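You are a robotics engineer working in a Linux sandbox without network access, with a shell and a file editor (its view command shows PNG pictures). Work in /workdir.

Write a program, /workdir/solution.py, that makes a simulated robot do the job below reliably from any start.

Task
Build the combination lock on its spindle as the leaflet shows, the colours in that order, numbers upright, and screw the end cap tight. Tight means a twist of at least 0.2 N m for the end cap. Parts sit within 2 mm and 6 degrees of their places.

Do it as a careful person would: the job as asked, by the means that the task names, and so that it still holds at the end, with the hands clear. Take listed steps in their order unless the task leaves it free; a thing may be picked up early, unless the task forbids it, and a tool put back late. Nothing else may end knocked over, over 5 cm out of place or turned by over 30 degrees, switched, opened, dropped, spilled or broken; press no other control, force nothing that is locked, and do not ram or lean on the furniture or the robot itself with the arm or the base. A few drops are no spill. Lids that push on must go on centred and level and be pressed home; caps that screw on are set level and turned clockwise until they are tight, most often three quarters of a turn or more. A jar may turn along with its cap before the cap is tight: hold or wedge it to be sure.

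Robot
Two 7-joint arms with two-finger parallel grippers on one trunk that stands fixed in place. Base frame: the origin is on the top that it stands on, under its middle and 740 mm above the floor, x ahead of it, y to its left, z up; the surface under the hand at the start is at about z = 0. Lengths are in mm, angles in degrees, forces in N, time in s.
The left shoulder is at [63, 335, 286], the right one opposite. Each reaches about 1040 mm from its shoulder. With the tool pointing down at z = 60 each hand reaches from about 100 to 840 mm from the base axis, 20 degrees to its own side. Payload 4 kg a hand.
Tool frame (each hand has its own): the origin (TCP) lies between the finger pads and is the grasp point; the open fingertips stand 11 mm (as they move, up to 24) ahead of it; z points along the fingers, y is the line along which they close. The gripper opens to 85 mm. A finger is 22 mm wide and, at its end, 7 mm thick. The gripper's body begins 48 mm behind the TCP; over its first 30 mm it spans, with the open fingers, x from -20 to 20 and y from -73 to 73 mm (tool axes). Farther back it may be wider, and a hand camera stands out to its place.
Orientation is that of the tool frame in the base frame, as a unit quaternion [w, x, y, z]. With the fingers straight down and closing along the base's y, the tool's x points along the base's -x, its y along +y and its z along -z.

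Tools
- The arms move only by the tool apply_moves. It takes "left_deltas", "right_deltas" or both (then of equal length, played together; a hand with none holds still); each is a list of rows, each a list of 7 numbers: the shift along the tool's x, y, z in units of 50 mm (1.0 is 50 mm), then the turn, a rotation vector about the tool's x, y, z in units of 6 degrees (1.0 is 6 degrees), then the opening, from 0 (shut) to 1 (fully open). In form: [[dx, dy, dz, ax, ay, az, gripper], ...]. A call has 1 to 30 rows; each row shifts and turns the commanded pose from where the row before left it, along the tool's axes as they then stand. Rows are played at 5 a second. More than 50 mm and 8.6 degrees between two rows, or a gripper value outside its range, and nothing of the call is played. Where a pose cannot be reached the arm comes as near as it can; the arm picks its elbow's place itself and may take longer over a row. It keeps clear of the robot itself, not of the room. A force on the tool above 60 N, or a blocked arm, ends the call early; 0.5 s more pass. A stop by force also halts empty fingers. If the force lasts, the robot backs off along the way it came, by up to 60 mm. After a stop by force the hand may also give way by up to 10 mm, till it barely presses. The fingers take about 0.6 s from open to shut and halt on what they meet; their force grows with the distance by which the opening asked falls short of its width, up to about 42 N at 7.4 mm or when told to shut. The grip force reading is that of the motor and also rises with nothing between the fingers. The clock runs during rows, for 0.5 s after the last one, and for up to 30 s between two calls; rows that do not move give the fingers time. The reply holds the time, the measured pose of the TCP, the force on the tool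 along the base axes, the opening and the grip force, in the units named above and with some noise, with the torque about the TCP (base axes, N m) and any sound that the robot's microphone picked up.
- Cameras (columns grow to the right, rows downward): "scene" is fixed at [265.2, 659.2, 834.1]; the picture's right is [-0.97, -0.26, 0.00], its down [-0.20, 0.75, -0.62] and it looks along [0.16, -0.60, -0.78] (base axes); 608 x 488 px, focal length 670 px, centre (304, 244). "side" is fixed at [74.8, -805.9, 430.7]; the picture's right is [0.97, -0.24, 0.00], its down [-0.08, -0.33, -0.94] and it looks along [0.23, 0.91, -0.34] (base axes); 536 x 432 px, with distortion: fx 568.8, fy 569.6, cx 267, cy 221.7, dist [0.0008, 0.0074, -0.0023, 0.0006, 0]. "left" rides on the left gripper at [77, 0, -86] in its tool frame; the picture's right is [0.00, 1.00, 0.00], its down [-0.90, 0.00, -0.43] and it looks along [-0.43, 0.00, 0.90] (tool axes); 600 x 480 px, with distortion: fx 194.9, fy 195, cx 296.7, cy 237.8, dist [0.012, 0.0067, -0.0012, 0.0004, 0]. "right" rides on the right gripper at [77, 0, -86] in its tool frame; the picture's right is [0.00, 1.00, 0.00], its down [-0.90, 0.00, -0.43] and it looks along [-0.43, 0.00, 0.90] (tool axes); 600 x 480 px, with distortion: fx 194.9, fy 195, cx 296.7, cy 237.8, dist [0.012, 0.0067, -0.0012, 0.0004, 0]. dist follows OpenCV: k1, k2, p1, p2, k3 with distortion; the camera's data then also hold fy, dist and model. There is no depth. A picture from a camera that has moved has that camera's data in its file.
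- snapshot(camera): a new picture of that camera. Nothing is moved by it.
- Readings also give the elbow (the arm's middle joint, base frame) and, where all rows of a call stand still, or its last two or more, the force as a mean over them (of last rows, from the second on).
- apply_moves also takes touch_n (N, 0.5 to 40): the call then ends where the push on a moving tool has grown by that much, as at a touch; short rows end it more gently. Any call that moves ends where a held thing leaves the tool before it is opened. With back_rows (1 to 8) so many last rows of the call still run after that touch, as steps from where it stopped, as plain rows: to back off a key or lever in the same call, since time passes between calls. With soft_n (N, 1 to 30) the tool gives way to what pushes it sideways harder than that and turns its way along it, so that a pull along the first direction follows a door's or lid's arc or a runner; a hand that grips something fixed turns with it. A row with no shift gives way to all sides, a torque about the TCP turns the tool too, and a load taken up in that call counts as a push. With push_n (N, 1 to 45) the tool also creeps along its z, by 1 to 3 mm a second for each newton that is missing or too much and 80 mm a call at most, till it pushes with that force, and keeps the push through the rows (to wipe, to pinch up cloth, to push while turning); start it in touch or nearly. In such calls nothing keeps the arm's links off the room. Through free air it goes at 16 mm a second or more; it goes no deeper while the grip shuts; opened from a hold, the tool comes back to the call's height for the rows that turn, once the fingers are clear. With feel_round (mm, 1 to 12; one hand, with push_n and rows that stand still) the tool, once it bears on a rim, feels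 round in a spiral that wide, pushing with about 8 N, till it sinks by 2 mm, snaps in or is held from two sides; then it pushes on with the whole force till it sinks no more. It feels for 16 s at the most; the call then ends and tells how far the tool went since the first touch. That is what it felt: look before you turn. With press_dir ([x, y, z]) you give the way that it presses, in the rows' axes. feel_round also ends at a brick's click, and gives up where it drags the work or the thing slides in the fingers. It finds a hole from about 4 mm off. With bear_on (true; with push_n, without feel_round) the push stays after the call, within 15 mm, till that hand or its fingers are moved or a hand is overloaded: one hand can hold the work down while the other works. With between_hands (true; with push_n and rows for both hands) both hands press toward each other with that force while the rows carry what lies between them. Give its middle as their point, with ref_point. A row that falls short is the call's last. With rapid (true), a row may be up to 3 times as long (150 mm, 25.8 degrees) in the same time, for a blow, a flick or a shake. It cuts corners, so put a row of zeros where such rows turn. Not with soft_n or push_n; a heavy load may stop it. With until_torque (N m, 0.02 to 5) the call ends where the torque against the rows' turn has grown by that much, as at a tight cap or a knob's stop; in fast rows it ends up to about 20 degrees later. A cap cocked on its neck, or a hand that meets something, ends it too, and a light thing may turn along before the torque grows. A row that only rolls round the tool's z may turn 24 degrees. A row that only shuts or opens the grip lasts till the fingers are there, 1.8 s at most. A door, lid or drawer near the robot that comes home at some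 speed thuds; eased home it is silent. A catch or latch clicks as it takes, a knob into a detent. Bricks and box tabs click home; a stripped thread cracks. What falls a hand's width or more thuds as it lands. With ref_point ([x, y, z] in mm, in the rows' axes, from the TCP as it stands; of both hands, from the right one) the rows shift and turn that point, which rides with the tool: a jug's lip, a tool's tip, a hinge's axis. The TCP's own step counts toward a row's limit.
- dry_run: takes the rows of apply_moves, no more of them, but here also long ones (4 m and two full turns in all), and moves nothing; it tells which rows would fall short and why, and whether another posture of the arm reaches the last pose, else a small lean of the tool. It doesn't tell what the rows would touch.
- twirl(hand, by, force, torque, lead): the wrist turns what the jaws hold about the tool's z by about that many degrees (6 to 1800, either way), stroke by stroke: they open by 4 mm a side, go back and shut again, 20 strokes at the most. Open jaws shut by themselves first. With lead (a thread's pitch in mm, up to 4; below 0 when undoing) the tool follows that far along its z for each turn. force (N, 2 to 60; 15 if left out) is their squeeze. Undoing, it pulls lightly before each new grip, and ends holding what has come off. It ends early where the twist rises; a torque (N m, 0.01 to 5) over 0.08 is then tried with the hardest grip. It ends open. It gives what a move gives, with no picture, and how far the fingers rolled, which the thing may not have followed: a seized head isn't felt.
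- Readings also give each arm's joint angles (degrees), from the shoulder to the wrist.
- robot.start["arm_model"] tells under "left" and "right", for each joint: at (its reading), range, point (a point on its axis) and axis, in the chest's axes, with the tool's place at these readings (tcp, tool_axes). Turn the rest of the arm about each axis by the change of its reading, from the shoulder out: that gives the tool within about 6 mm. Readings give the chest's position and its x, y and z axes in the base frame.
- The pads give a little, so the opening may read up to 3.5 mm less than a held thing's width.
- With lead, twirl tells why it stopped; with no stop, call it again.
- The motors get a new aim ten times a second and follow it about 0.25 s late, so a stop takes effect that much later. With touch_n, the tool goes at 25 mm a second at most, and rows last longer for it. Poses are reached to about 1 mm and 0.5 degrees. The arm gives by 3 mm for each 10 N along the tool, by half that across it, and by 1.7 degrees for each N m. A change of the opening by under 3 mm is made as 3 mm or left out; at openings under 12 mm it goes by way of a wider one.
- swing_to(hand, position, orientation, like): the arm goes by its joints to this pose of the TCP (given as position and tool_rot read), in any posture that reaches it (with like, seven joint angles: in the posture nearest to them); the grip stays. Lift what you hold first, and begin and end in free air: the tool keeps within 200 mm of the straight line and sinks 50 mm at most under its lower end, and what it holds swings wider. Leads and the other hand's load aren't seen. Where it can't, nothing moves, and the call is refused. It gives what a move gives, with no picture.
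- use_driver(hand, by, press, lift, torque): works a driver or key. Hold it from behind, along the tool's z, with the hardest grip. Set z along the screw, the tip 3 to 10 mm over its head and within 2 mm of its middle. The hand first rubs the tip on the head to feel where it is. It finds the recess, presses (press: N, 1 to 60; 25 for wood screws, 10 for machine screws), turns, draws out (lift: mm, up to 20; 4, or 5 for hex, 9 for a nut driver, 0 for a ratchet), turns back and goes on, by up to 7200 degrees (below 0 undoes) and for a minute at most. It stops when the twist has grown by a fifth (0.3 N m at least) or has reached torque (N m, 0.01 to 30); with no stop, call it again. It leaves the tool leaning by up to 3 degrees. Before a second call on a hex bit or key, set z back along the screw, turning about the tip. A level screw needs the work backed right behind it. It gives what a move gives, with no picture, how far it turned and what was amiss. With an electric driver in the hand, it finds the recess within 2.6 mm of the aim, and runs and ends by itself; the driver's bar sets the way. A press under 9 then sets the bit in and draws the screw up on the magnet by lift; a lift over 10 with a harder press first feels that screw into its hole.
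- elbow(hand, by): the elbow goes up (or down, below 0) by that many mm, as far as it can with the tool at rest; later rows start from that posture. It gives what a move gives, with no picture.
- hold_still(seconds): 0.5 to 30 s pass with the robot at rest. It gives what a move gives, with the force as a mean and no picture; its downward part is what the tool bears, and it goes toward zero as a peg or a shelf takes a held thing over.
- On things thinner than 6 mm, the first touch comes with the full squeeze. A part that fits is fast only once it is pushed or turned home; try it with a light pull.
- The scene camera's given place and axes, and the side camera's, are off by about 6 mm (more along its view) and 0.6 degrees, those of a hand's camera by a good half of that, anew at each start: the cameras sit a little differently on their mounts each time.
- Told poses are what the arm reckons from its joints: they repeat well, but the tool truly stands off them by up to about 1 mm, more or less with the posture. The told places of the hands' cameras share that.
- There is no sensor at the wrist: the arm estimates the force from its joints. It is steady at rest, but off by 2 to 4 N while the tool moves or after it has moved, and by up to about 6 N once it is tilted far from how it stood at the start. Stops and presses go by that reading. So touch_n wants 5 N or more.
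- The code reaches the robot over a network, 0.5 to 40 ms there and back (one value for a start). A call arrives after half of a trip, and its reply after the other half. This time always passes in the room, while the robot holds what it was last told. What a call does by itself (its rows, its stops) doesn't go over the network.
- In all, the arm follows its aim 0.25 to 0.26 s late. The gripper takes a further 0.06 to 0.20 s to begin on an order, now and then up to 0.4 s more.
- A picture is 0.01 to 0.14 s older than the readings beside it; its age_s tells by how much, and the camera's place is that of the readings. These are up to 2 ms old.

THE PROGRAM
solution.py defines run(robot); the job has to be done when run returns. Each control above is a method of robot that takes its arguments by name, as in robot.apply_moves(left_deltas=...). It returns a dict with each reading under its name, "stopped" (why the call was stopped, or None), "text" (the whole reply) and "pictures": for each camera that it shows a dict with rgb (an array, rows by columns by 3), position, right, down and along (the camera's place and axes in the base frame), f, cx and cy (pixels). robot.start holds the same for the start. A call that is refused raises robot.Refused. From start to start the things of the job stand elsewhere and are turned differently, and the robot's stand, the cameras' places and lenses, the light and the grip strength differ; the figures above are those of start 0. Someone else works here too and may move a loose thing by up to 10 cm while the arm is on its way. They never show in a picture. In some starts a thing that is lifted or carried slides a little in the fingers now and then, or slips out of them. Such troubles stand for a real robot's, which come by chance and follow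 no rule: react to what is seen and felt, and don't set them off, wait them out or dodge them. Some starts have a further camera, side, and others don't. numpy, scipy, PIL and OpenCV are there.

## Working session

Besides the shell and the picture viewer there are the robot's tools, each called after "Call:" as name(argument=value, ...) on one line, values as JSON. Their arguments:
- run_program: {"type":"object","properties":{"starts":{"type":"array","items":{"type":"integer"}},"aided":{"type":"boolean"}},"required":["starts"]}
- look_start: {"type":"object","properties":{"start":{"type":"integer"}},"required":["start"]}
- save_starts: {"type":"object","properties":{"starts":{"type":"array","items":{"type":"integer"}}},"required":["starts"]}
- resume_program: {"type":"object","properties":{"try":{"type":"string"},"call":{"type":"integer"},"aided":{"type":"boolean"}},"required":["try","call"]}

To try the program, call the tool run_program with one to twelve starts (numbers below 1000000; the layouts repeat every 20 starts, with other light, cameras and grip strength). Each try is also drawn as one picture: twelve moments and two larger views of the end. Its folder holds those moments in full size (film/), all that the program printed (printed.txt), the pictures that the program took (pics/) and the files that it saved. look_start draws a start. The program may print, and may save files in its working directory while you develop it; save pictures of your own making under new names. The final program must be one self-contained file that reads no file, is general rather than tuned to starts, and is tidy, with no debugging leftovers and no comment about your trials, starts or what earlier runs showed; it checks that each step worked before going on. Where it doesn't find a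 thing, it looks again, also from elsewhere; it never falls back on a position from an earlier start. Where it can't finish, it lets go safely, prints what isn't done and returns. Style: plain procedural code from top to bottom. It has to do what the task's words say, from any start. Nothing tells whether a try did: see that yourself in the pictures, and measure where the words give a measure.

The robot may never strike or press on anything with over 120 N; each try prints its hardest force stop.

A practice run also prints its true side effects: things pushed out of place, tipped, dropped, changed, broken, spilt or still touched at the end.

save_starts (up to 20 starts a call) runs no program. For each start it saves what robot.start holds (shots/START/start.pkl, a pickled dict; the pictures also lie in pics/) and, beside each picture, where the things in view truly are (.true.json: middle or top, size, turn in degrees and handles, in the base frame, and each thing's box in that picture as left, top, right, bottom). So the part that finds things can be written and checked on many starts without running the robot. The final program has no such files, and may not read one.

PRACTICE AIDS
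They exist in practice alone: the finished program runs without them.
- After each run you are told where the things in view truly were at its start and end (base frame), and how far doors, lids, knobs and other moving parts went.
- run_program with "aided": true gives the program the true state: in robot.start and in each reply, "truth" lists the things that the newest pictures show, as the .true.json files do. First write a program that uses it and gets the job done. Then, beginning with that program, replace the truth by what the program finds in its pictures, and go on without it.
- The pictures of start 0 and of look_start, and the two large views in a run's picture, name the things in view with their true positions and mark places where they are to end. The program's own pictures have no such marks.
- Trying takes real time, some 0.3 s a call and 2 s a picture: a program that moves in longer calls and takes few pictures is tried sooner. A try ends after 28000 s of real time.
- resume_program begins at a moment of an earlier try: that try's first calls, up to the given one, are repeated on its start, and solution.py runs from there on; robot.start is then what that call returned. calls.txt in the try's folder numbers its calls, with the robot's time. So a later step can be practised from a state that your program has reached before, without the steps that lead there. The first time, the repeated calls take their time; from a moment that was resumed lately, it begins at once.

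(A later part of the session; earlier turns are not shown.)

```bash
cd /workdir && cat src/p1_head.py src/p2_motion.py
```

```text
"""Builds the combination lock on its spindle in the leaflet's order and screws the end cap tight."""

import itertools

import cv2
import numpy as np
from scipy.spatial.transform import Rotation

UP = np.array([0.0, 0.0, 1.0])
HANDS = ("left", "right")
SIDE = {"left": 1.0, "right": -1.0}
FULL_OPENING = 85.0
CAMERA_IN_TOOL = np.array([77.0, 0.0, -86.0])
# Edges of an open finger pad that its camera sees, with y counted from the pad's face.
PAD_EDGES = np.array([[[7, 0, 11.4], [-7, 0, 11.4]], [[-10.6, 0, 6], [-10.6, 0, -22]],
                      [[11, 1.6, 7], [11, 1.6, -23]], [[11, 6.75, -2], [11, 6.75, -23]],
                      [[11, 2.2, -25.8], [11, 6.2, -25.8]], [[11, 0, 8.4], [11, 6, 8.4]]])

# Outer radius, bore radius and height of the kit's parts, in mm.
SHAPES = {"hub": (11.0, 7.0, 12.0), "ring": (18.5, 11.75, 12.0), "spacer": (16.5, 7.2, 3.0),
          "collar": (18.5, 7.2, 11.0), "cap": (16.5, 0.0, 19.0)}
# The parts' corners are rounded: outer radius, bore radius, foot and top of the tubes that their outlines match.
OUTLINES = {"hub": (10.6, 7.25, -5.9, 5.9), "ring": (18.9, 11.75, -5.0, 5.0), "spacer": (16.7, 7.4, -1.2, 1.2),
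            "collar": (18.5, 7.2, -4.8, 4.8), "cap": (16.5, 0.0, -9.5, 5.0)}
# Hues of the number rings and the board's tint, in the terms of shades().
HUES = {"red": 31.0, "orange": 58.0, "yellow": 83.0, "green": 165.0, "blue": 240.0}
WOOD_TINT = np.array([0.0, 0.13, 0.27])
# The numbers that run round a ring.
DIGITS = """
..++++..  ...+++..  ...+++..  ...+++..  ....+++.  ..+++++.  ..++++..  .++++++.  ..++++..  ..++++..
.+####+.  ..+###..  ..+####+  .+#####+  ...+###+  .+###++.  .+####+.  ++#####+  .+####+.  .+####+.
.+##+##+  .+####..  .+##+##+  .+##+##+  ..+####+  .+##+...  +##++++.  .++++##+  .##++##+  .##++##+
.+#+.+#+  ..++#+..  ..+..+#+  .+++.+#+  ..++###+  .+##++..  +#+.....  ....##+.  .##..+#+  .##+.+#+
.+#+.+++  ...+##..  .....+#+  ....+#++  .++++##+  .+###++.  +##+++..  ...+##..  .+#++#+.  .+#+.+#+
.+#+.+++  ...+##..  ....+##+  ...+##++  +++.+##+  .+++++++  +#+++#+.  ..+##+..  ..####+.  .+##+##+
.+#+.+++  ...+##..  ...+##+.  ....+##+  +#+++##+  ....++++  +#+..#+.  ..+##+..  .+#+++#+  ..+####+
.+#+.+++  ...+##..  ..+##+..  .+++.+#+  ++++###+  ..++++++  +#+..#+.  ..##+...  +#+..+#+  ...+++#+
.+####++  ..++##+.  .+##++++  .+##++++  .+++###+  .+####+.  .+#+##+.  .+##+...  +##+++#+  .+#++#++
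..+###+.  .++###++  .++####+  .+####++  ....+##+  .+###+..  .+###+..  .+##+...  .+####+.  .+####+.
...+++..  ........  ..++++++  ...+++..  .....++.  ...++...  ...++...  ..++....  ..++++..  ..++++..
"""
BOARD_TOP = 9.0
SPACER_STAND = 8.0
SEAT_Z, SHOULDER_Z, TIP_Z = 43.0, 126.0, 138.5
SHAFT_RADIUS, TIP_RADIUS, CROWN_RADIUS = 6.5, 5.15, 15.3
# The lock's body, its nest and its shackle: corners from the spindle along the board's axes, and top.
LOCK_BOXES = (((-23, -35), (23, 35), SEAT_Z), ((-32, -30), (32, 30), 19.0), ((-14, -63), (14, 44), 29.0))
LEAFLET_GAP, LEAFLET_LEAN = 42.0, 35.0
# Near views: the tool's leans, where the thing may lie in the tool's axes, and the slant wanted of the line of sight.
VIEW_STYLES = {"above": ((-40, -25, 5, 20, 33, 50), [(x, y, 58) for x in (12, 80) for y in (-30, 30)], 24.0),
               "stack": ((5, 20, 33, 50), [(12, y, 58) for y in (-115, 115)], 40.0),
               "wall": ((-25, -10, 5), [(45, y, 32) for y in (-120, 120)], 60.0)}
WORK_LEAN = 33.0
SET_DOWN_LEANS = (-32.0, 50.0)
THREAD_PITCH, TIGHT_TORQUE = 1.5, 0.32
PARK_Z = 350.0


class Unfinished(Exception):
    """The job cannot be carried on."""


# ---------------------------------------------------------------- geometry

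def unit(v):
    return v / (np.linalg.norm(v, axis=-1, keepdims=True) + 1e-12)


def rotation(vector_deg):
    return Rotation.from_rotvec(vector_deg, degrees=True).as_matrix()


def turn_between(axes_a, axes_b):
    """Rotation vector in degrees, in the axes of a, that takes a to b."""
    return Rotation.from_matrix(axes_a.T @ axes_b).as_rotvec(degrees=True)


def angle_between(a, b):
    return np.degrees(np.arccos(np.clip(unit(a) @ unit(b), -1, 1)))


def apart(a, b):
    """Level distance between points."""
    return np.linalg.norm(np.asarray(a)[..., :2] - np.asarray(b)[..., :2], axis=-1)


def level_way(heading):
    return np.array([np.cos(np.radians(heading)), np.sin(np.radians(heading)), 0.0])


def around(radius, count=6):
    return [radius * level_way(360.0 * i / count) for i in range(count)]


def tool_axes(heading, lean):
    """Tool axes with the camera towards `heading` and the fingers leaning that way."""
    out = level_way(heading)
    s, c = np.sin(np.radians(lean)), np.cos(np.radians(lean))
    return np.column_stack([c * out + s * UP, np.cross(out, UP), s * out - c * UP])


def upright_frame(axis):
    """The least turn that takes the vertical to this axis."""
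    return rotation(unit(np.cross(UP, axis) + [1e-9, 0, 0]) * angle_between(UP, axis))


def heading_of(axes):
    return np.degrees(np.arctan2(axes[0, 1], -axes[1, 1]))


def wrap(degrees):
    return (degrees + 180.0) % 360.0 - 180.0


def kind_of(name):
    return "ring" if name in HUES else name


def fingertip(opening):
    """How far the fingertips stand ahead of the TCP at this opening."""
    return np.interp(opening, [0, 22, 37, 50, 68, 85], [24.0, 24.2, 23.0, 21.0, 16.8, 11.0])


# ---------------------------------------------------------------- room for the hand

def hand_boxes(opening):
    """Boxes round the fingertips, fingers, gripper, camera and wrist: x, y and z spans in the tool frame."""
    gap, tip, half = opening / 2, fingertip(opening), max(opening / 2 + 32, 45)
    return np.array([[(-11, 11), (gap, gap + 8), (tip - 18, tip)], [(-11, 11), (-gap - 8, -gap), (tip - 18, tip)],
                     [(-14, 14), (gap, gap + 22), (tip - 45, tip - 18)],
                     [(-14, 14), (-gap - 22, -gap), (tip - 45, tip - 18)],
                     [(-20, 20), (-half, half), (-80, -40)], [(-56, 97), (-25, 25), (-124, -86)],
                     [(-36, 36), (-38, 38), (-170, -80)], [(35, 78), (-50, 50), (-170, -130)],
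                     [(-48, 48), (-48, 48), (-330, -170)]])


def hand_points(opening):
    """Points that fill the hand's boxes, closest together at the fingertips."""
    points = []
    for box, spacing in zip(hand_boxes(opening), (6, 6, 14, 14, 21, 26, 30, 34, 34)):
        points += itertools.product(*(np.linspace(low, high, int(np.ceil((high - low) / spacing)) + 1) for low, high in box))
    return np.array(points)


def on_board(job, points):
    """Signed distance from the board's edge, positive inside."""
    board = job["board"]
    local = (np.asarray(points)[..., :2] - board["middle"]) @ board["axes"]
    return np.min(board["half"] - np.abs(local), axis=-1)


def ground(job, points, margin=0.0):
    return np.where(on_board(job, points) > -margin, BOARD_TOP, 0.0)


def top_of(part):
    outer, _, height = SHAPES[part["kind"]]
    upright = abs(part["axis"][2])
    return part["centre"][2] + upright * height / 2 + np.sqrt(max(0.0, 1 - upright ** 2)) * outer


def terrain(job, points, without=None):
    """Height that the hand has to stay above at each point, with a margin round the things.

    The leaflet leans behind the board, and other things may stand beyond the board's ends. For taking
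    a part, `without` leaves that part out, and the spindle too, which room_to_spindle() judges more finely."""
    if "board" not in job:
        return np.zeros(points.shape[:-1])
    board = job["board"]
    local = (points[..., :2] - board["middle"]) @ board["axes"]
    behind, beyond = local[..., 0] - board["half"][0], np.abs(local[..., 1]) - board["half"][1]
    height = np.maximum(np.minimum(1.7 * (behind - 28), 290), np.minimum(2.5 * (beyond - 48), 90))
    if without is not None:
        height = np.where(apart(points, without["centre"]) < 45, 0.0, height)
    height = np.maximum(height, ground(job, points, 2.0))
    for part in job["parts"]:
        if part is not without:
            near = apart(points, part["centre"]) < SHAPES[part["kind"]][0] + 4
            height = np.maximum(height, near * top_of(part))
    for column in (np.zeros(2), *(arm["shoulder"] for arm in job["arm"].values())):
        height = np.where(apart(points, column) < 61, 420.0, height)
    if "tip" in job:
        local = (points - job["tip"])[..., :2] @ board["axes"]
        for low, high, top in LOCK_BOXES:
            height = np.maximum(height, top * np.all((local > low) & (local < high), axis=-1))
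        if without is None:
            height = np.maximum(height, (apart(points, job["tip"]) < 34) * (TIP_Z + 9))
    return height


def clearance(job, position, axes, points, without=None):
    points = position + points @ axes.T
    return np.min(points[:, 2] - terrain(job, points, without))


def room_to_spindle(job, position, axes, opening):
    """Distance from the hand to the spindle and the parts on it."""
    levels = np.arange(SEAT_Z, TIP_Z + 4, 5.0)
    points = ((np.append(job["tip"][:2], 0.0) + levels[:, None] * UP - position) @ axes)[:, None]
    boxes = hand_boxes(opening)
    distances = np.linalg.norm(np.maximum(np.maximum(boxes[..., 0] - points, points - boxes[..., 1]), 0), axis=-1)
    return np.min(distances.min(axis=1) - np.where(levels < job["stack top"], SHAPES["ring"][0], SHAFT_RADIUS))


# ---------------------------------------------------------------- arms

def other(hand):
    return HANDS[hand == "left"]


def measured(job, hand):
    w, x, y, z = job["reading"][hand + "_tool_rot"]
    return np.array(job["reading"][hand + "_position"], float), Rotation.from_quat([x, y, z, w]).as_matrix()


def describe_arm(start, hand):
    model = start["arm_model"][hand]
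    points = np.array(model["point"], float) + start["chest position"]
    tcp = np.array(model["tcp"], float) + start["chest position"]
    return {"shoulder": np.append(points[0, :2], points[1, 2]),
            "upper": np.linalg.norm(points[3] - points[1]),
            "fore": np.linalg.norm(points[5] - points[3]),
            "hand": np.linalg.norm(tcp - points[5])}


def posture(arm, position, axes):
    """Bearing, shoulder stoop, elbow bend, forearm twist, wrist flex and roll, with the elbow up."""
    reach = position - arm["hand"] * axes[:, 2] - arm["shoulder"]
    cosine = (reach @ reach - arm["upper"] ** 2 - arm["fore"] ** 2) / (2 * arm["upper"] * arm["fore"])
    bend = np.arccos(np.clip(cosine, -1, 1))
    dip = np.degrees(np.arctan2(arm["upper"] * np.sin(bend), arm["fore"] + arm["upper"] * np.cos(bend)))
    side = unit(np.cross(UP, reach))
    forearm = rotation(side * dip) @ unit(reach)
    return (np.degrees(np.arctan2(reach[1], reach[0])), angle_between(reach, UP) + dip - np.degrees(bend),
            np.degrees(bend), angle_between(side, np.cross(forearm, axes[:, 2])),
            angle_between(forearm, axes[:, 2]), np.degrees(np.arctan2(forearm @ axes[:, 1], forearm @ axes[:, 0])))


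def leeway(job, hand, position, axes):
    """Degrees left before a joint nears its end, the arm a singular posture or the hand a column."""
    _, stoop, bend, twist, flex, roll = posture(job["arm"][hand], position, axes)
    wrist = position - job["arm"][hand]["hand"] * axes[:, 2]
    column = apart(wrist, job["arm"][other(hand)]["shoulder"]) - 190
    return min(stoop, 143 - bend, bend - 20, 110 - twist, flex - 12, 113 - flex, 163 - abs(roll), column / 3)


def rows_through(pose, waypoints, grip, step, turn):
    position, axes = pose
    rows = []
    for goal, goal_axes in waypoints:
        spin = turn_between(axes, goal_axes)
        count = int(max(1, np.ceil(np.linalg.norm(goal - position) / step), np.ceil(np.linalg.norm(spin) / turn)))
        for i in range(count):
            way = (axes @ rotation(spin * i / count)).T @ (goal - position) / count
            rows.append([*map(float, way / 50), *map(float, spin / count / 6), grip])
        position, axes = goal, goal_axes
    return rows


def follow(job, hand, waypoints, step=35.0, **options):
    """Move through the waypoints. Returns whether the hand got to the last one."""
    rows = rows_through(measured(job, hand), waypoints, job["grip"][hand], step, 8.0)
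    for first in range(0, len(rows), 30):
        job["reading"] = job["robot"].apply_moves(**{hand + "_deltas": rows[first:first + 30]}, **options)
        if job["reading"]["stopped"]:
            return False
    position, axes = measured(job, hand)
    return (np.linalg.norm(position - waypoints[-1][0]) < 5
            and np.linalg.norm(turn_between(axes, waypoints[-1][1])) < 2.5)


def shift(job, hand, offset, **options):
    position, axes = measured(job, hand)
    return follow(job, hand, [(position + offset, axes)], **options)


def settle(job, hand, position, axes, within=0.3):
    """Take out what is left between the pose that is read and the one that is wanted."""
    for _ in range(3):
        here, here_axes = measured(job, hand)
        if np.linalg.norm(here - position) < within and np.linalg.norm(turn_between(here_axes, axes)) < within:
            break
        follow(job, hand, [(position, axes)], step=10.0)


def set_opening(job, hand, opening):
    job["grip"][hand] = float(np.clip(opening / FULL_OPENING, 0, 1))
    job["reading"] = job["robot"].apply_moves(**{hand + "_deltas": [[0, 0, 0, 0, 0, 0, job["grip"][hand]]]})
    return job["reading"][hand + "_opening"]


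def arc(job, hand, start, end, ease):
    """Poses from start to end that roll the wrist the way round that stays within its range.

    With `ease` the middle of the way is taken more upright and farther from the shoulder."""
    shoulder = job["arm"][hand]["shoulder"]
    middles = [np.degrees(np.arctan2(*(position - shoulder)[1::-1])) for position, _ in (start, end)]
    middles[0] -= SIDE[hand] * job["reading"][hand + "_joint angles"][6] / 2
    headings = [middle + wrap(heading_of(axes) - middle) for middle, (_, axes) in zip(middles, (start, end))]
    leans = [turn_between(tool_axes(heading, 0), axes) for heading, (_, axes) in zip(headings, (start, end))]
    count = int(np.ceil(max(np.linalg.norm(end[0] - start[0]) / 33, abs(headings[1] - headings[0]) / 7,
                            np.linalg.norm(leans[1] - leans[0]) / 7, 1)))
    poses = []
    for t in np.arange(1, count + 1) / count:
        bulge = ease * np.sin(np.pi * t)
        lean = ((1 - t) * leans[0] + t * leans[1]) * (1 - bulge)
        position = (1 - t) * start[0] + t * end[0]
        position = position + bulge * unit((position - shoulder) * [1, 1, 0]) * max(0.0, 300 - apart(position, shoulder))
        poses.append((position, tool_axes((1 - t) * headings[0] + t * headings[1], 0) @ rotation(lean)))
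    return poses


def routes_to(job, hand, position, axes, ease):
    """Two ways that rise as far as needed, cross over and come down on the pose: one level and one sloping."""
    here, here_axes = measured(job, hand)
    start, end = (here * [1, 1, 0], here_axes), (position * [1, 1, 0], axes)
    crossing = [start] + arc(job, hand, start, end, ease)
    points = hand_points(job["reading"][hand + "_opening"])
    clear = max(22.0 - clearance(job, *pose, points) for pose in crossing)
    first, last = max(here[2], clear), max(position[2], clear)
    return [[(point + UP * level, point_axes) for (point, point_axes), level in zip(crossing, levels)] + [(position, axes)]
            for levels in ([max(first, last)] * len(crossing), np.linspace(first, last, len(crossing)))]


def raise_elbow(job, hand):
    """Bring the elbow back up if it has drifted aside, unless the upper arm stands nearly upright."""
    if abs(job["reading"][hand + "_joint angles"][2]) > 20 and posture(job["arm"][hand], *measured(job, hand))[1] > 6:
        job["reading"] = job["robot"].elbow(hand=hand, by=300)


def falls_short(job, hand, waypoints):
    rows = rows_through(measured(job, hand), waypoints, job["grip"][hand], 900.0, 90.0)
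    return any("fall short" in key for key in job["robot"].dry_run(**{hand + "_deltas": rows}))


def travel(job, hand, position, axes):
    """Take the hand to a pose over whatever stands in the way. Returns whether it got there."""
    routes = [route for ease in (0.0, 0.5, 1.0) for route in routes_to(job, hand, position, axes, ease)]
    route = min(routes, key=lambda poses: sum(max(0.0, 12 - leeway(job, hand, *pose)) ** 2 for pose in poses)
                + poses[0][0][2])
    for first in range(0, len(route), 9):
        leg = route[first:first + 9]
        if falls_short(job, hand, leg) or not follow(job, hand, leg):
            return False
        raise_elbow(job, hand)
    return True


def swing(job, hand, position, axes):
    """Rise high, straighten the tool and go by the joints to above a pose, in the posture with the elbow up."""
    here, here_axes = measured(job, hand)
    if here[2] < PARK_Z - 30:
        follow(job, hand, [(here + UP * 30, here_axes), (np.append(here[:2], PARK_Z), tool_axes(heading_of(here_axes), 0))])
    if measured(job, hand)[0][2] < PARK_Z - 60:
        return False
    position = np.append(position[:2], max(position[2], PARK_Z))
    bearing, stoop, bend, _, flex, roll = posture(job["arm"][hand], position, axes)
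    like = [-SIDE[hand] * bearing, stoop, 0.0, bend, 0.0, flex, -SIDE[hand] * roll]
    x, y, z, w = Rotation.from_matrix(axes).as_quat()
    try:
        job["reading"] = job["robot"].swing_to(hand=hand, position=position.tolist(), like=[*map(float, like)],
                                               orientation=[*map(float, (w, x, y, z))])
    except job["robot"].Refused:
        return False
    return not job["reading"]["stopped"]


def go(job, hand, position, axes):
    """Travel to a pose; where the arm's posture bars the way, change it first. A stop ends the attempt."""
    job["reading"] = dict(job["reading"], stopped=None)
    return travel(job, hand, position, axes) or (
        not job["reading"]["stopped"] and swing(job, hand, position, tool_axes(heading_of(axes), 0))
        and travel(job, hand, position, axes))


def park(job, hand):
    """Put the hand out of the other one's way, high up on its own side, with the elbow up."""
    position, axes = np.array([430.0, 560.0 * SIDE[hand], PARK_Z]), tool_axes(0, 0)
    if apart(measured(job, hand)[0], position) > 10:
        if abs(job["reading"][hand + "_joint angles"][2]) < 45 or not swing(job, hand, position, axes):
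            go(job, hand, position, axes)


def begin(robot):
    job = {"robot": robot, "reading": robot.start, "parts": [], "refuted": [], "failed": [], "sweeps": 0, "grey": {},
           "mount": {hand: np.zeros(6) for hand in HANDS}, "mount score": {}, "stack top": SEAT_Z, "top kind": None,
           "first views": [], "first parts": []}
    job["arm"] = {hand: describe_arm(robot.start, hand) for hand in HANDS}
    job["grip"] = {hand: float(min(1.0, robot.start[hand + "_opening"] / FULL_OPENING)) for hand in HANDS}
    return job
```

```bash
cd /workdir && cat src/p5_look.py src/p6_work.py
```

```text
# ---------------------------------------------------------------- looking about

def shoot(job, hand):
    picture = job["robot"].snapshot(camera=hand)["pictures"][hand]
    return picture, measured(job, hand), job["reading"][hand + "_opening"]


def develop(job, hand, shot):
    view = make_view(*shot, job["mount"][hand])
    if job["top kind"]:
        view["stack"] = np.append(job["tip"][:2], job["stack top"])
    grey = grey_shade(job, view)
    view["grey"] = job["grey"][hand] = job["grey"].get(hand, np.zeros(3)) if grey is None else grey
    return view


def look(job, hand):
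    return develop(job, hand, shoot(job, hand))


def sweep(job, turn):
    """Pictures of the work place from above, by each hand in turn; every sweep takes them from other places."""
    shots = {}
    sway = (0.0, -1.0, 0.6)[turn % 3]
    for hand in sorted(HANDS, key=lambda hand: abs(measured(job, hand)[0][1])):
        park(job, other(hand))
        set_opening(job, hand, FULL_OPENING)
        axes, shots[hand] = tool_axes(-90 * SIDE[hand], 25), []
        for x, y in ((300 - 20 * sway, 170 + 30 * sway), (350 + 25 * sway, 40 + 45 * sway),
                     (260 - 25 * sway, -90 + 45 * sway), (320 + 40 * sway, -230)):
            go(job, hand, np.array([x, y * SIDE[hand], 300.0]) - axes @ CAMERA_IN_TOOL, axes)
            shots[hand].append(shoot(job, hand))
    return shots


def survey(job):
    """Find the board, the spindle and the parts that are still to be fitted."""
    shots = sweep(job, job["sweeps"])
    job["sweeps"] += 1
    for hand in HANDS:
        if job["mount score"].get(hand, 0.0) < 0.8:
            mount, score = measure_mount([make_view(*shot, np.zeros(6)) for shot in shots[hand]])
            if score > job["mount score"].get(hand, 0.0):
                job["mount"][hand], job["mount score"][hand] = mount, score
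    if "board" not in job:
        board = find_board([make_view(*shot, job["mount"][hand]) for hand in HANDS for shot in shots[hand]])
        if board is None:
            return
        job["board"] = board
    views = [develop(job, hand, shot) for hand in HANDS for shot in shots[hand]]
    if "tip" not in job:
        tip = find_spindle(job, views)
        if tip is None:
            return
        job["tip"] = tip
    job["parts"] = find_parts(job, views, job["to fit"])


def go_to_best(job, hand, options):
    """Go to the best of the scored poses that the arm can get to."""
    return any(go(job, hand, position, axes) for _, position, axes in sorted(options, key=lambda o: -o[0])[:4])


def comfort(job, hand, position, axes):
    """How well a pose suits the arm; it falls steeply once the leeway is used up."""
    room = leeway(job, hand, position, axes)
    return min(room, 12.0) + 3 * min(room, 0.0)


def roll_between(job, hand, pose, other_pose):
    return abs(posture(job["arm"][hand], *pose)[5] - posture(job["arm"][hand], *other_pose)[5])


def read_leaflet(job):
    """The order of the rings' colours in the leaflet's picture of the finished lock."""
    board, normal = job["board"], rotation([0, LEAFLET_LEAN, 0]) @ [-1.0, 0.0, 0.0]
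    for across, distance in ((-90, 240), (-60, 280), (0, 300), (-140, 220), (90, 260)):
        foot = board["middle"] + board["axes"] @ [board["half"][0] + LEAFLET_GAP, across]
        target = np.append(foot, 0.0) + 75 * (rotation([0, LEAFLET_LEAN, 0]) @ UP)
        eye = target + distance * unit(normal + 0.7 * UP)
        options = {hand: [] for hand in HANDS}
        for hand, heading, lean in itertools.product(HANDS, range(-90, 91, 15), (20, 33, 45)):
            axes = tool_axes(heading, lean)
            position = eye - axes @ CAMERA_IN_TOOL
            aslant = angle_between(target - eye, axes[:, 2])
            cramped = min(0.0, clearance(job, position, axes, hand_points(FULL_OPENING)) - 10)
            options[hand].append((comfort(job, hand, position, axes) - aslant / 5 + cramped, position, axes))
        hand = max(HANDS, key=lambda hand: max(option[0] for option in options[hand]))
        park(job, other(hand))
        go_to_best(job, hand, options[hand])
        clearness, colours = read_colours(job, look(job, hand))
        if clearness > 0.55:
            return colours
    raise Unfinished("the colours on the leaflet could not be read")


def look_closely(job, hand, centre, avoid, towards, style):
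    """A near view of a place, along another line than those to avoid and with the wrist rolled much as in `towards`."""
    leans, places, slant = VIEW_STYLES[style]
    points, options = hand_points(job["reading"][hand + "_opening"]), []
    for heading, lean, place in itertools.product(range(-180, 180, 20), leans, places):
        axes = tool_axes(heading, lean)
        position = centre - axes @ place
        lift = max(0.0, 12 - clearance(job, position, axes, points))
        position = position + UP * lift
        sight = position + axes @ CAMERA_IN_TOOL - centre
        line = centre + np.linspace(0, min(1.0, (TIP_Z - centre[2]) / sight[2]), 12)[:, None] * sight
        hidden = 1 < np.min(apart(line, job["tip"])) < 26
        novelty = min(angle_between(sight, way) for way in avoid)
        off_slant = max(0.0, abs(angle_between(sight, UP) - slant) - 12)
        options.append((comfort(job, hand, position, axes) - lift / 3 + min(novelty, 28) / 2 - 15 * hidden
                        - off_slant / 2.5 - (off_slant / 10) ** 2 - place[0] / 20
                        - roll_between(job, hand, (position, axes), towards) / 15, position, axes))
    go_to_best(job, hand, options)
    return look(job, hand)


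# ---------------------------------------------------------------- taking hold of parts

def pad_cover(part, position, axes):
    """Length of the part's wall, along its axis, that the shut pads bear on."""
    outer, _, height = SHAPES[part["kind"]]
    wall = (part["centre"] + np.linspace(-0.48, 0.48, 25)[:, None] * height * part["axis"] - position) @ axes
    return height * np.mean((np.abs(wall[:, 0]) < 10.5) & (np.abs(wall[:, 2] - fingertip(2 * outer) + 16) < 15.7))


def open_width(part):
    return 2 * SHAPES[part["kind"]][0] + 13


def grasp_pose(job, part, points, heading, lean, ahead):
    """The pose that takes a part by its wall, as low as suits it and as the surroundings allow."""
    outer, _, height = SHAPES[part["kind"]]
    axes = tool_axes(heading, lean)
    side = 1.0 if lean >= 0 else -1.0
    depth = 6.5 if part["kind"] == "spacer" or tilt_of(part["axis"]) > 9 else height / 2 - 4.0
    corner = part["centre"] - UP * depth + level_way(heading) * (ahead - side * np.interp(abs(lean), [0, 33], [11, 1.5]))
    position = corner - axes @ [-11 * side, 0, fingertip(2 * outer)]
    least = 0.6 if part["kind"] == "spacer" else 1.5
    return position + UP * max(0.0, least - clearance(job, position, axes, points, part)), axes


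def work_lean(job, part):
    """The lean in which a part is taken to the spindle; the cap is turned about the tool's axis."""
    on_stand = part["centre"][2] > BOARD_TOP + SPACER_STAND / 2
    return 0.0 if part["kind"] == "cap" or (part["kind"] == "spacer" and not on_stand) else WORK_LEAN


def spindle_axes(job, hand, lean):
    """Tool axes with this lean, in the order in which they suit the arm all the way down the spindle."""
    others = {key: value for key, value in job.items() if key != "tip"}
    options = []
    for heading in range(-180, 180, 10):
        axes = tool_axes(heading, lean)
        low, high = (np.append(job["tip"][:2], z) - axes @ [-8.5, 0, 22] for z in (SEAT_Z if lean else 70, TIP_Z + 30))
        beside = high - (30 if lean else 68) * level_way(heading)
        score = min(comfort(job, hand, position, axes) for position in (low, high, beside))
        score += min(0.0, *(clearance(others, position, axes, hand_points(50)) - 8 for position in (low, beside)))
        options.append((score - roll_between(job, hand, (high, axes), measured(job, hand)) / 60, axes))
    return [axes for _, axes in sorted(options, key=lambda option: -option[0])]


def lean_to_part(part, axes):
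    """The lean that the tool would have if the part in it were brought level, and right side up if that matters."""
    axis = part["axis"] @ axes
    lean = np.degrees(np.arctan2(axis[0], -axis[2]))
    return lean if part["kind"] in ("ring", "cap") else (lean + 90) % 180 - 90


def ways_to_grasp(part):
    """Headings, leans and offsets along the pads: the usual ones first, then those for tight places."""
    if tilt_of(part["axis"]) > 9:
        downhill = np.degrees(np.arctan2(part["axis"][1], part["axis"][0]))
        return [itertools.product([downhill + turn + skew for turn in (0, 180) for skew in skews], leans, aheads)
                for skews, leans, aheads in (((-10, 0, 10), range(-40, 60, 8), (-4, 0, 4)),
                                             ((-25, -17, -5, 5, 17, 25), range(-48, 64, 6), (-7, -3, 3, 7)))]
    return [itertools.product(range(-180, 180, 15), (0.0, 16.0, WORK_LEAN), (0,)),
            itertools.product(range(-175, 180, 10), (-40, -28, -18, -9, 0, 9, 18, 25, WORK_LEAN, 42, 52), (-5, 0, 5))]


def clutter(job, part, position, axes):
    """How much of the ground below the open fingertips is taken up by pegs and other things."""
    grid, odd = job["odd"]
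    tips = np.array(list(itertools.product((-10, 0, 10), (-7, -2, 2, 7), (22,))), float)
    tips[:, 1] += np.sign(tips[:, 1]) * open_width(part) / 2
    cells = np.round(((position + tips @ axes.T)[:, :2] - grid[0, 0, :2]) / 2).astype(int)
    return np.mean(odd[tuple(np.clip(cells, 0, np.array(odd.shape) - 1).T)] > 0.45)


def plan_grasp(job, part, hands):
    """The best way to take a part: straight to the spindle if it lies flat, else to lay it down flat first.

    A part that is upside down is first stood on its side. Returns None if there is no room for any way."""
    (outer, _, height), tilt = SHAPES[part["kind"]], angle_between(UP, part["axis"])
    points = np.vstack([hand_points(open_width(part)), hand_points(2 * outer)])
    failed = [plan for plan in job["failed"] if apart(plan["place"], part["centre"]) < 15]
    plans = []
    for ways in ways_to_grasp(part):
        for heading, lean, ahead in ways:
            level_lean = lean_to_part(part, tool_axes(heading, lean))
            askew = abs(level_lean - np.clip(level_lean, *SET_DOWN_LEANS))
            if askew > 55 if tilt < 110 else abs(askew - 90) > 9:
                continue
            pose = grasp_pose(job, part, points, heading, lean, ahead)
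            share = min(pad_cover(part, *pose) / min(height - 0.5, 7.0), 1.0)
            room = room_to_spindle(job, *pose, open_width(part))
            if share < 0.45 or room < 3:
                continue
            direct = tilt <= 9 and lean == work_lean(job, part) and ahead == 0
            score = 30 * share + 14 * direct - 10 * abs(part["axis"] @ pose[1][:, 1]) - abs(ahead) / 3
            score -= 4 * max(0.0, 9 - room) + max(0.0, askew - 14) / 2 * (tilt < 110) + 12 * clutter(job, part, *pose)
            for hand in hands:
                ease = min(comfort(job, hand, pose[0] + UP * rise, pose[1]) for rise in (0, 60))
                reach = apart(pose[0], job["arm"][hand]["shoulder"])
                tried = sum(4 + 12 * (np.linalg.norm(turn_between(plan["pose"][1], pose[1])) < 25)
                            for plan in failed if plan["hand"] == hand)
                plans.append({"score": score + ease - max(0.0, reach - 400) / 12 - tried, "hand": hand, "pose": pose,
                              "place": part["centre"], "direct": direct, "level lean": level_lean})
        if any(plan["score"] > 28 for plan in plans):
            break
    now = {hand: measured(job, hand) for hand in hands}
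    return max(plans, default=None,
               key=lambda plan: plan["score"] - roll_between(job, plan["hand"], plan["pose"], now[plan["hand"]]) / 90)


def examine(job, hand, part, towards):
    """Fit a part anew to two near views of it. Returns whether it is there."""
    first = look_closely(job, hand, part["centre"], [UP], towards, "above")
    second = look_closely(job, hand, part["centre"], [UP, first["position"] - part["centre"]], towards, "above")
    fits = identify(job, [first, second], part["centre"], [part["kind"]], True)
    if fits and fits[0]["name"] == part["name"] and fits[0]["score"] > 0.31:
        axis = fits[0]["axis"]
        part.update(fits[0], axis=-axis if part["kind"] == "ring" and axis @ part["axis"] < -0.5 else axis)
        return True
    return False


def is_upside_down(job, hand, ring, towards):
    """Read the numbers on a flat ring's wall, from as many sides as it takes."""
    sights, verdict = [UP], 0.0
    while len(sights) < 6 and -0.25 < verdict < 0.12:
        view = look_closely(job, hand, ring["centre"], sights, towards, "wall")
        sights.append(view["position"] - ring["centre"])
        centre, _, _ = refit([view], ring, (1.5, 1.5, 0.3, 0.5, 0.5, 0.5), [np.zeros(3)])
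        verdict += uprightness(view, dict(ring, centre=centre))
    return verdict < -0.08


def forget(job, part):
    job["parts"] = [known for known in job["parts"] if known is not part]


def is_empty(job, hand):
    return job["reading"][hand + "_opening"] < 10


def holds(job, hand, part):
    return -3.8 < job["reading"][hand + "_opening"] - 2 * SHAPES[part["kind"]][0] < 2.0


def take(job, part, plan):
    """Check from just above that the part is still there, then grip and lift it.

    Returns its centre in the tool's axes, or None if the hand is empty."""
    hand, (position, axes) = plan["hand"], plan["pose"]
    if not go(job, hand, position + UP * 28, axes):
        return None
    view = look(job, hand)
    if part["kind"] == "hub":
        centre, score = map(fit_hub(job, [view], part["centre"]).get, ("centre", "score"))
    else:
        centre, _, score = refit([view], part, (3, 3, 0.3, 1, 1, 1), [np.zeros(3)] + around(2.5))
    matched = score > 0.4 or (score > 0.22 and name_by_colour([view], dict(part, centre=centre)) == part["name"])
    if not matched or apart(centre, part["centre"]) > 5:
        return None
    held = (part["centre"] - position) @ axes
    position = position + (centre - part["centre"] - view["bias"]) * [1, 1, 0]
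    settle(job, hand, position + UP * 20, axes, 0.5)
    follow(job, hand, [(position + UP * 8, axes), (position, axes)], step=4.0, touch_n=9)
    if measured(job, hand)[0][2] < position[2] + 1.5:
        set_opening(job, hand, 0.0)
        if holds(job, hand, part):
            shift(job, hand, UP * 30, step=8.0)
    if holds(job, hand, part):
        forget(job, part)
        return held
    set_opening(job, hand, open_width(part))
    shift(job, hand, UP * 30, step=8.0)
    return None


def set_down(job, hand, part, held, level_lean):
    """Put the held part on a free spot of the board: level, or on its side if the hand cannot lean that far."""
    outer, _, height = SHAPES[part["kind"]]
    grid, odd = job["odd"]
    spots = grid[::6, ::6][cv2.dilate(odd, np.ones((2 * int(outer / 2) + 7,) * 2))[::6, ::6] < 0.4]
    spots = [spot for spot in spots if on_board(job, spot) > outer + 14 and apart(spot, job["tip"]) > 85
             and is_free(job["parts"], spot, 55)]
    here, lean = measured(job, hand), np.clip(level_lean, *SET_DOWN_LEANS)
    askew = level_lean - lean
    rest = np.abs(level_way(askew)) @ [height / 2, outer, 0]
    options = []
    for spot, heading in itertools.product(spots, heading_of(here[1]) + np.arange(-90, 91, 30)):
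        axes = tool_axes(heading, lean)
        position = np.append(spot[:2], BOARD_TOP + rest) - axes @ held
        reach = apart(spot, job["arm"][hand]["shoulder"])
        options.append((comfort(job, hand, position, axes) - apart(spot, here[0]) / 60 - abs(reach - 360) / 30
                        - roll_between(job, hand, (position, axes), here) / 45, position, axes))
    options = sorted(options, key=lambda option: -option[0])[:60]
    lifts = [max(0.0, 1.0 - clearance(job, *option[1:], hand_points(2 * outer + 4))) for option in options]
    go_to_best(job, hand, [(score - 2 * lift, position + UP * (lift + 15), axes)
                           for (score, position, axes), lift in zip(options, lifts)])
    if holds(job, hand, part):
        lower(job, hand, held, outer, rest)
        position, axes = measured(job, hand)
        axis, rest = (np.sign(askew) * level_way(heading_of(axes)), outer) if abs(askew) > 70 else (UP, height / 2)
        job["parts"].append(dict(part, centre=np.append((position + axes @ held)[:2], BOARD_TOP + rest), axis=axis,
                                 attempts=0))
    set_opening(job, hand, open_width(part))
    shift(job, hand, UP * 35, step=10.0)


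def lower(job, hand, held, outer, rest):
    """Let the hand down until a finger meets what lies below, or the held part does, its centre at `rest` above it."""
    position, axes = measured(job, hand)
    centre = position + axes @ held
    room = min(clearance(job, position, axes, hand_points(2 * outer)) - 0.5, centre[2] - ground(job, centre) - rest + 2)
    shift(job, hand, -UP * max(0.0, room - 13.5))
    shift(job, hand, -UP * min(room, 13.5), step=1.5, touch_n=5)


def choose(job, name):
    """The part of this name that is best taken next, or else a part that is in its way, and how to take it."""
    named = [part for part in job["parts"] if part["name"] == name]
    near = [part for part in job["parts"] if part["name"] != name and not is_free(named, part["centre"], 48)]
    for parts in (named, near):
        plans = [(part, plan_grasp(job, part, HANDS)) for part in parts]
        plans = [(part, plan) for part, plan in plans if plan]
        if plans:
            return max(plans, key=lambda choice: choice[1]["score"] + 60 * min(choice[0]["score"], 0.55))
    return None, None


def fetch(job, name):
    """Get a part of this name into a hand, level and ready for the spindle.

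    Returns the hand, the part and its centre in the tool's axes."""
    for _ in range(24):
        part, plan = choose(job, name)
        if part is None:
            if not any(known["name"] == name for known in job["parts"]):
                job["refuted"] = job["refuted"][1:]
            survey(job)
            continue
        hand = plan["hand"]
        park(job, other(hand))
        set_opening(job, hand, open_width(part))
        part["attempts"] = part.get("attempts", 0) + 1
        if part["attempts"] > 5 or not examine(job, hand, part, plan["pose"]):
            job["refuted"].append(part)
            survey(job)
            continue
        best = plan_grasp(job, part, [hand])
        direct = best and best["direct"] and part["name"] == name
        if direct and part["kind"] == "ring" and is_upside_down(job, hand, part, best["pose"]):
            part["axis"] = -UP
            continue
        held = take(job, part, best) if best and best["score"] > min(plan["score"] - 15, 10) else None
        if held is None:
            job["failed"].append(best or plan)
        elif direct:
            return hand, part, held
        else:
            set_down(job, hand, part, held, best["level lean"])
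    raise Unfinished(f"the {name} could not be found or picked up")
```

```bash
cd /workdir && cat src/p7_build.py
```

```text
# ---------------------------------------------------------------- building the lock

def fit_tip(job, view):
    """The middle of the spindle's end face in a view from above, and how well it was matched.

    The rim of the topmost part on the spindle is matched along with it."""
    outline = tube_outline(TIP_RADIUS, 0, -0.01, 0)
    if job["top kind"]:
        outer, _, _, top = OUTLINES[job["top kind"]]
        level = job["stack top"] - SHAPES[job["top kind"]][2] / 2 + top - TIP_Z
        outline = joined(outline, tube_outline(outer, 0, level - 0.01, level))
    starts = job["tip"] + np.array([np.zeros(3)] + around(2.0) + around(4.0, 12) + around(6.0, 16))
    centres, _, scores = align(outline, starts, [np.eye(3)] * len(starts), [view], (2, 1.5, 1.5),
                               (4, 4, 0.05, 0.5, 0.5, 0.05))
    return centres[np.argmax(scores)], scores.max()


def take_aim(job, hand, part, held):
    """Hold the part beside the spindle, with the camera over the tip, and measure both in one picture.

    Returns the pose in which the part's underside is centred on the tip, or None if that cannot be found."""
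    outer, _, height = SHAPES[part["kind"]]
    lean = work_lean(job, part)
    for axes in spindle_axes(job, hand, lean)[:3]:
        beside = job["tip"] + UP * (height / 2 + 12) - level_way(heading_of(axes)) * (outer + 9 if lean else 68)
        arrived = go(job, hand, beside - axes @ held, axes)
        if not holds(job, hand, part):
            break
        if arrived:
            view = look(job, hand)
            position, axes = measured(job, hand)
            guess = dict(part, centre=view["tool"][0] + axes @ held, axis=UP)
            centre, _, score = refit([view], guess, (2, 2, 0.5, 1, 1, 1), [np.zeros(3)] + around(2.0) + around(4.5, 10))
            tip, tip_score = fit_tip(job, view)
            if min(score, tip_score) > 0.25:
                job["tip"] = np.append(tip[:2], TIP_Z)
                return position + tip - centre + UP * height / 2, axes
    return None


def sink(job, hand, aim, axes, level, pushes):
    """Lower the held part until its underside is at this level or it meets something. Returns the level reached."""
    for _ in range(pushes):
        now = TIP_Z + measured(job, hand)[0][2] - aim[2]
        levels = [z for z in SHOULDER_Z + np.arange(2.0, -4.0, -1.0) if level < z < now] + [level]  # gently past it
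        if follow(job, hand, [(aim + UP * (z - TIP_Z), axes) for z in levels], step=2.5, touch_n=6) or is_empty(job, hand):
            break
    return TIP_Z + measured(job, hand)[0][2] - aim[2]


def thread(job, hand, part, aim, axes, start, goal, slack, nudges):
    """Slide the held part down the spindle from one level to another, trying a little to each side where it catches.

    Returns the level reached."""
    level, pushes = start, 1 if part["kind"] == "spacer" else 2  # a second push could tip a thin part in the fingers
    for nudge in [np.zeros(3)] + nudges:
        here = measured(job, hand)[0]
        if here[2] < aim[2] + start - TIP_Z - 1:
            start = level + 3
            shift(job, hand, UP * 3)
        settle(job, hand, aim + nudge + UP * (start - TIP_Z), axes)
        level = sink(job, hand, aim + nudge, axes, goal, pushes)
        if level < goal + slack or is_empty(job, hand):
            break
    return level


def withdraw(job, hand, part):
    set_opening(job, hand, open_width(part))
    shift(job, hand, UP * max(0.0, TIP_Z + 48 - measured(job, hand)[0][2]), step=15.0)


def level_on_spindle(job, hand, part, seat):
    """The level at which slanted views show the part's underside on the spindle, or None if it is not there."""
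    height = SHAPES[part["kind"]][2]
    guess = dict(part, centre=np.append(job["tip"][:2], seat + height / 2), axis=UP)
    sights = [UP]
    for _ in range(3):
        view = look_closely(job, hand, guess["centre"], sights, measured(job, hand), "stack")
        sights.append(view["position"] - guess["centre"])
        across = unit(np.cross(UP, sights[-1]))
        offsets = [UP * rise + across * aside for rise in np.arange(0, TIP_Z - seat, 3) for aside in (-3, 0, 3)]
        centre, _, score = refit([view], guess, (0.7, 0.7, 4, 2, 2, 2), offsets)
        if score > 0.33 and name_by_colour([view], dict(guess, centre=centre, score=score)) == part["name"]:
            return centre[2] - height / 2
    return None


def grip_on_spindle(job, hand, part, level):
    """Take hold again of a part that hangs on the spindle above its seat. Returns its centre in the tool's axes."""
    hanging = dict(part, centre=np.append(job["tip"][:2], level + SHAPES[part["kind"]][2] / 2), axis=UP)
    heading = heading_of(spindle_axes(job, hand, WORK_LEAN)[0])
    position, axes = grasp_pose(job, hanging, hand_points(open_width(part)), heading, WORK_LEAN, 0.0)
    if go(job, hand, position + UP * (TIP_Z + 15 - level), axes):
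        if follow(job, hand, [(position, axes)], step=3.0, touch_n=8):
            set_opening(job, hand, 0.0)
    return (hanging["centre"] - position) @ axes


def fit(job, name, seat):
    """Fetch a part and slide it down the spindle onto its seat."""
    for _ in range(7):
        hand, part, held = fetch(job, name)
        lean = work_lean(job, part)
        aim = take_aim(job, hand, part, held)
        if aim is not None:
            goal = max(seat + (4.5 if name == "spacer" else 0.3), 0.0 if lean else 70.0)
            nudges = around(0.8) + around(1.6) + around(2.4, 10)
            short = thread(job, hand, part, *aim, TIP_Z + 8, goal, 3.0, nudges) - goal
            if short < 6 or not holds(job, hand, part):
                felt_seat = short < 3 and holds(job, hand, part)
                withdraw(job, hand, part)
                level = level_on_spindle(job, hand, part, seat)
                if felt_seat if level is None else level < seat + 5:
                    job["stack top"], job["top kind"] = seat + SHAPES[part["kind"]][2], part["kind"]
                    return
                if level is not None:
                    held, lean = grip_on_spindle(job, hand, part, level), WORK_LEAN
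        put_back(job, hand, part, held, lean)
    raise Unfinished(f"the {name} could not be put on the spindle")


def put_back(job, hand, part, held, lean):
    """After a failed attempt, lift the part off the spindle and lay it on the board, or look for it if it is lost."""
    if holds(job, hand, part):
        shift(job, hand, UP * max(15.0, TIP_Z + 48 - measured(job, hand)[0][2]), step=4.0)
    if holds(job, hand, part):
        set_down(job, hand, part, held, lean)
    else:
        withdraw(job, hand, part)
        survey(job)


def twirl(job, hand, way, **options):
    """Turn the cap one way until the wrist stops. Returns how far the fingers rolled."""
    rolled = 0.0
    for _ in range(4):
        job["reading"] = job["robot"].twirl(hand=hand, by=1800 * way, force=15, lead=THREAD_PITCH * way, **options)
        rolled += abs(job["reading"].get("fingers rolled", 0.0))
        if job["reading"]["stopped"]:
            break
    return rolled


def screw_cap(job):
    """Set the cap on the spindle's thread and turn it until it is tight."""
    for _ in range(5):
        hand, part, held = fetch(job, "cap")
        found = take_aim(job, hand, part, held)
        if found is not None:
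            aim, axes = found
            top = thread(job, hand, part, aim + 9 * axes[:, 1], axes, TIP_Z + 8, TIP_Z - 6, 0.0, [])
            shift(job, hand, UP * 6)
            level = thread(job, hand, part, aim, axes, top + 5, top - 10, 7.8, around(1.5) + around(3.0, 10))
            if level < top - 2.2 and holds(job, hand, part):
                rolled = twirl(job, hand, 1, torque=TIGHT_TORQUE)
                if "torque asked" in (job["reading"]["stopped"] or "") and rolled > 600:
                    withdraw(job, hand, part)
                    if level_on_spindle(job, hand, part, job["stack top"]) is not None:
                        return
                else:
                    twirl(job, hand, -1)
                    set_opening(job, hand, 0.0)
        put_back(job, hand, part, held, 0.0)
    raise Unfinished("the cap could not be screwed tight")


def stack_of(colours):
    """The parts in the order of the leaflet, each with the level of its seat."""
    steps, level = [], SEAT_Z
    for colour in colours:
        steps += [("hub", level), (colour, level), ("spacer", level + 12.2)]
        level += 15.5
    return steps[:-1] + [("collar", steps[-1][1])]


def let_go(job, hand):
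    """Set down whatever the hand still holds."""
    if job["grip"][hand] == 0 and not is_empty(job, hand):
        shift(job, hand, UP * (BOARD_TOP + 24 - measured(job, hand)[0][2]), step=4.0, touch_n=6)
        set_opening(job, hand, job["reading"][hand + "_opening"] + 13)
        shift(job, hand, UP * 100, step=15.0)


def run(robot):
    job = begin(robot)
    job["to fit"] = [name for name, _ in stack_of(HUES)] + ["cap"]
    try:
        while "tip" not in job and job["sweeps"] < 3:
            survey(job)
        if "tip" not in job:
            raise Unfinished("the board with the lock was not found")
        steps = stack_of(read_leaflet(job))
        job["to fit"] = [name for name, _ in steps] + ["cap"]
        for name, seat in steps:
            fit(job, name, seat)
            job["to fit"].remove(name)
        screw_cap(job)
    except (Unfinished, robot.Refused) as trouble:
        print(f"Not done: {trouble}. Still to fit: {', '.join(job['to fit'])}.")
    for hand in HANDS:
        let_go(job, hand)
        park(job, hand)
```

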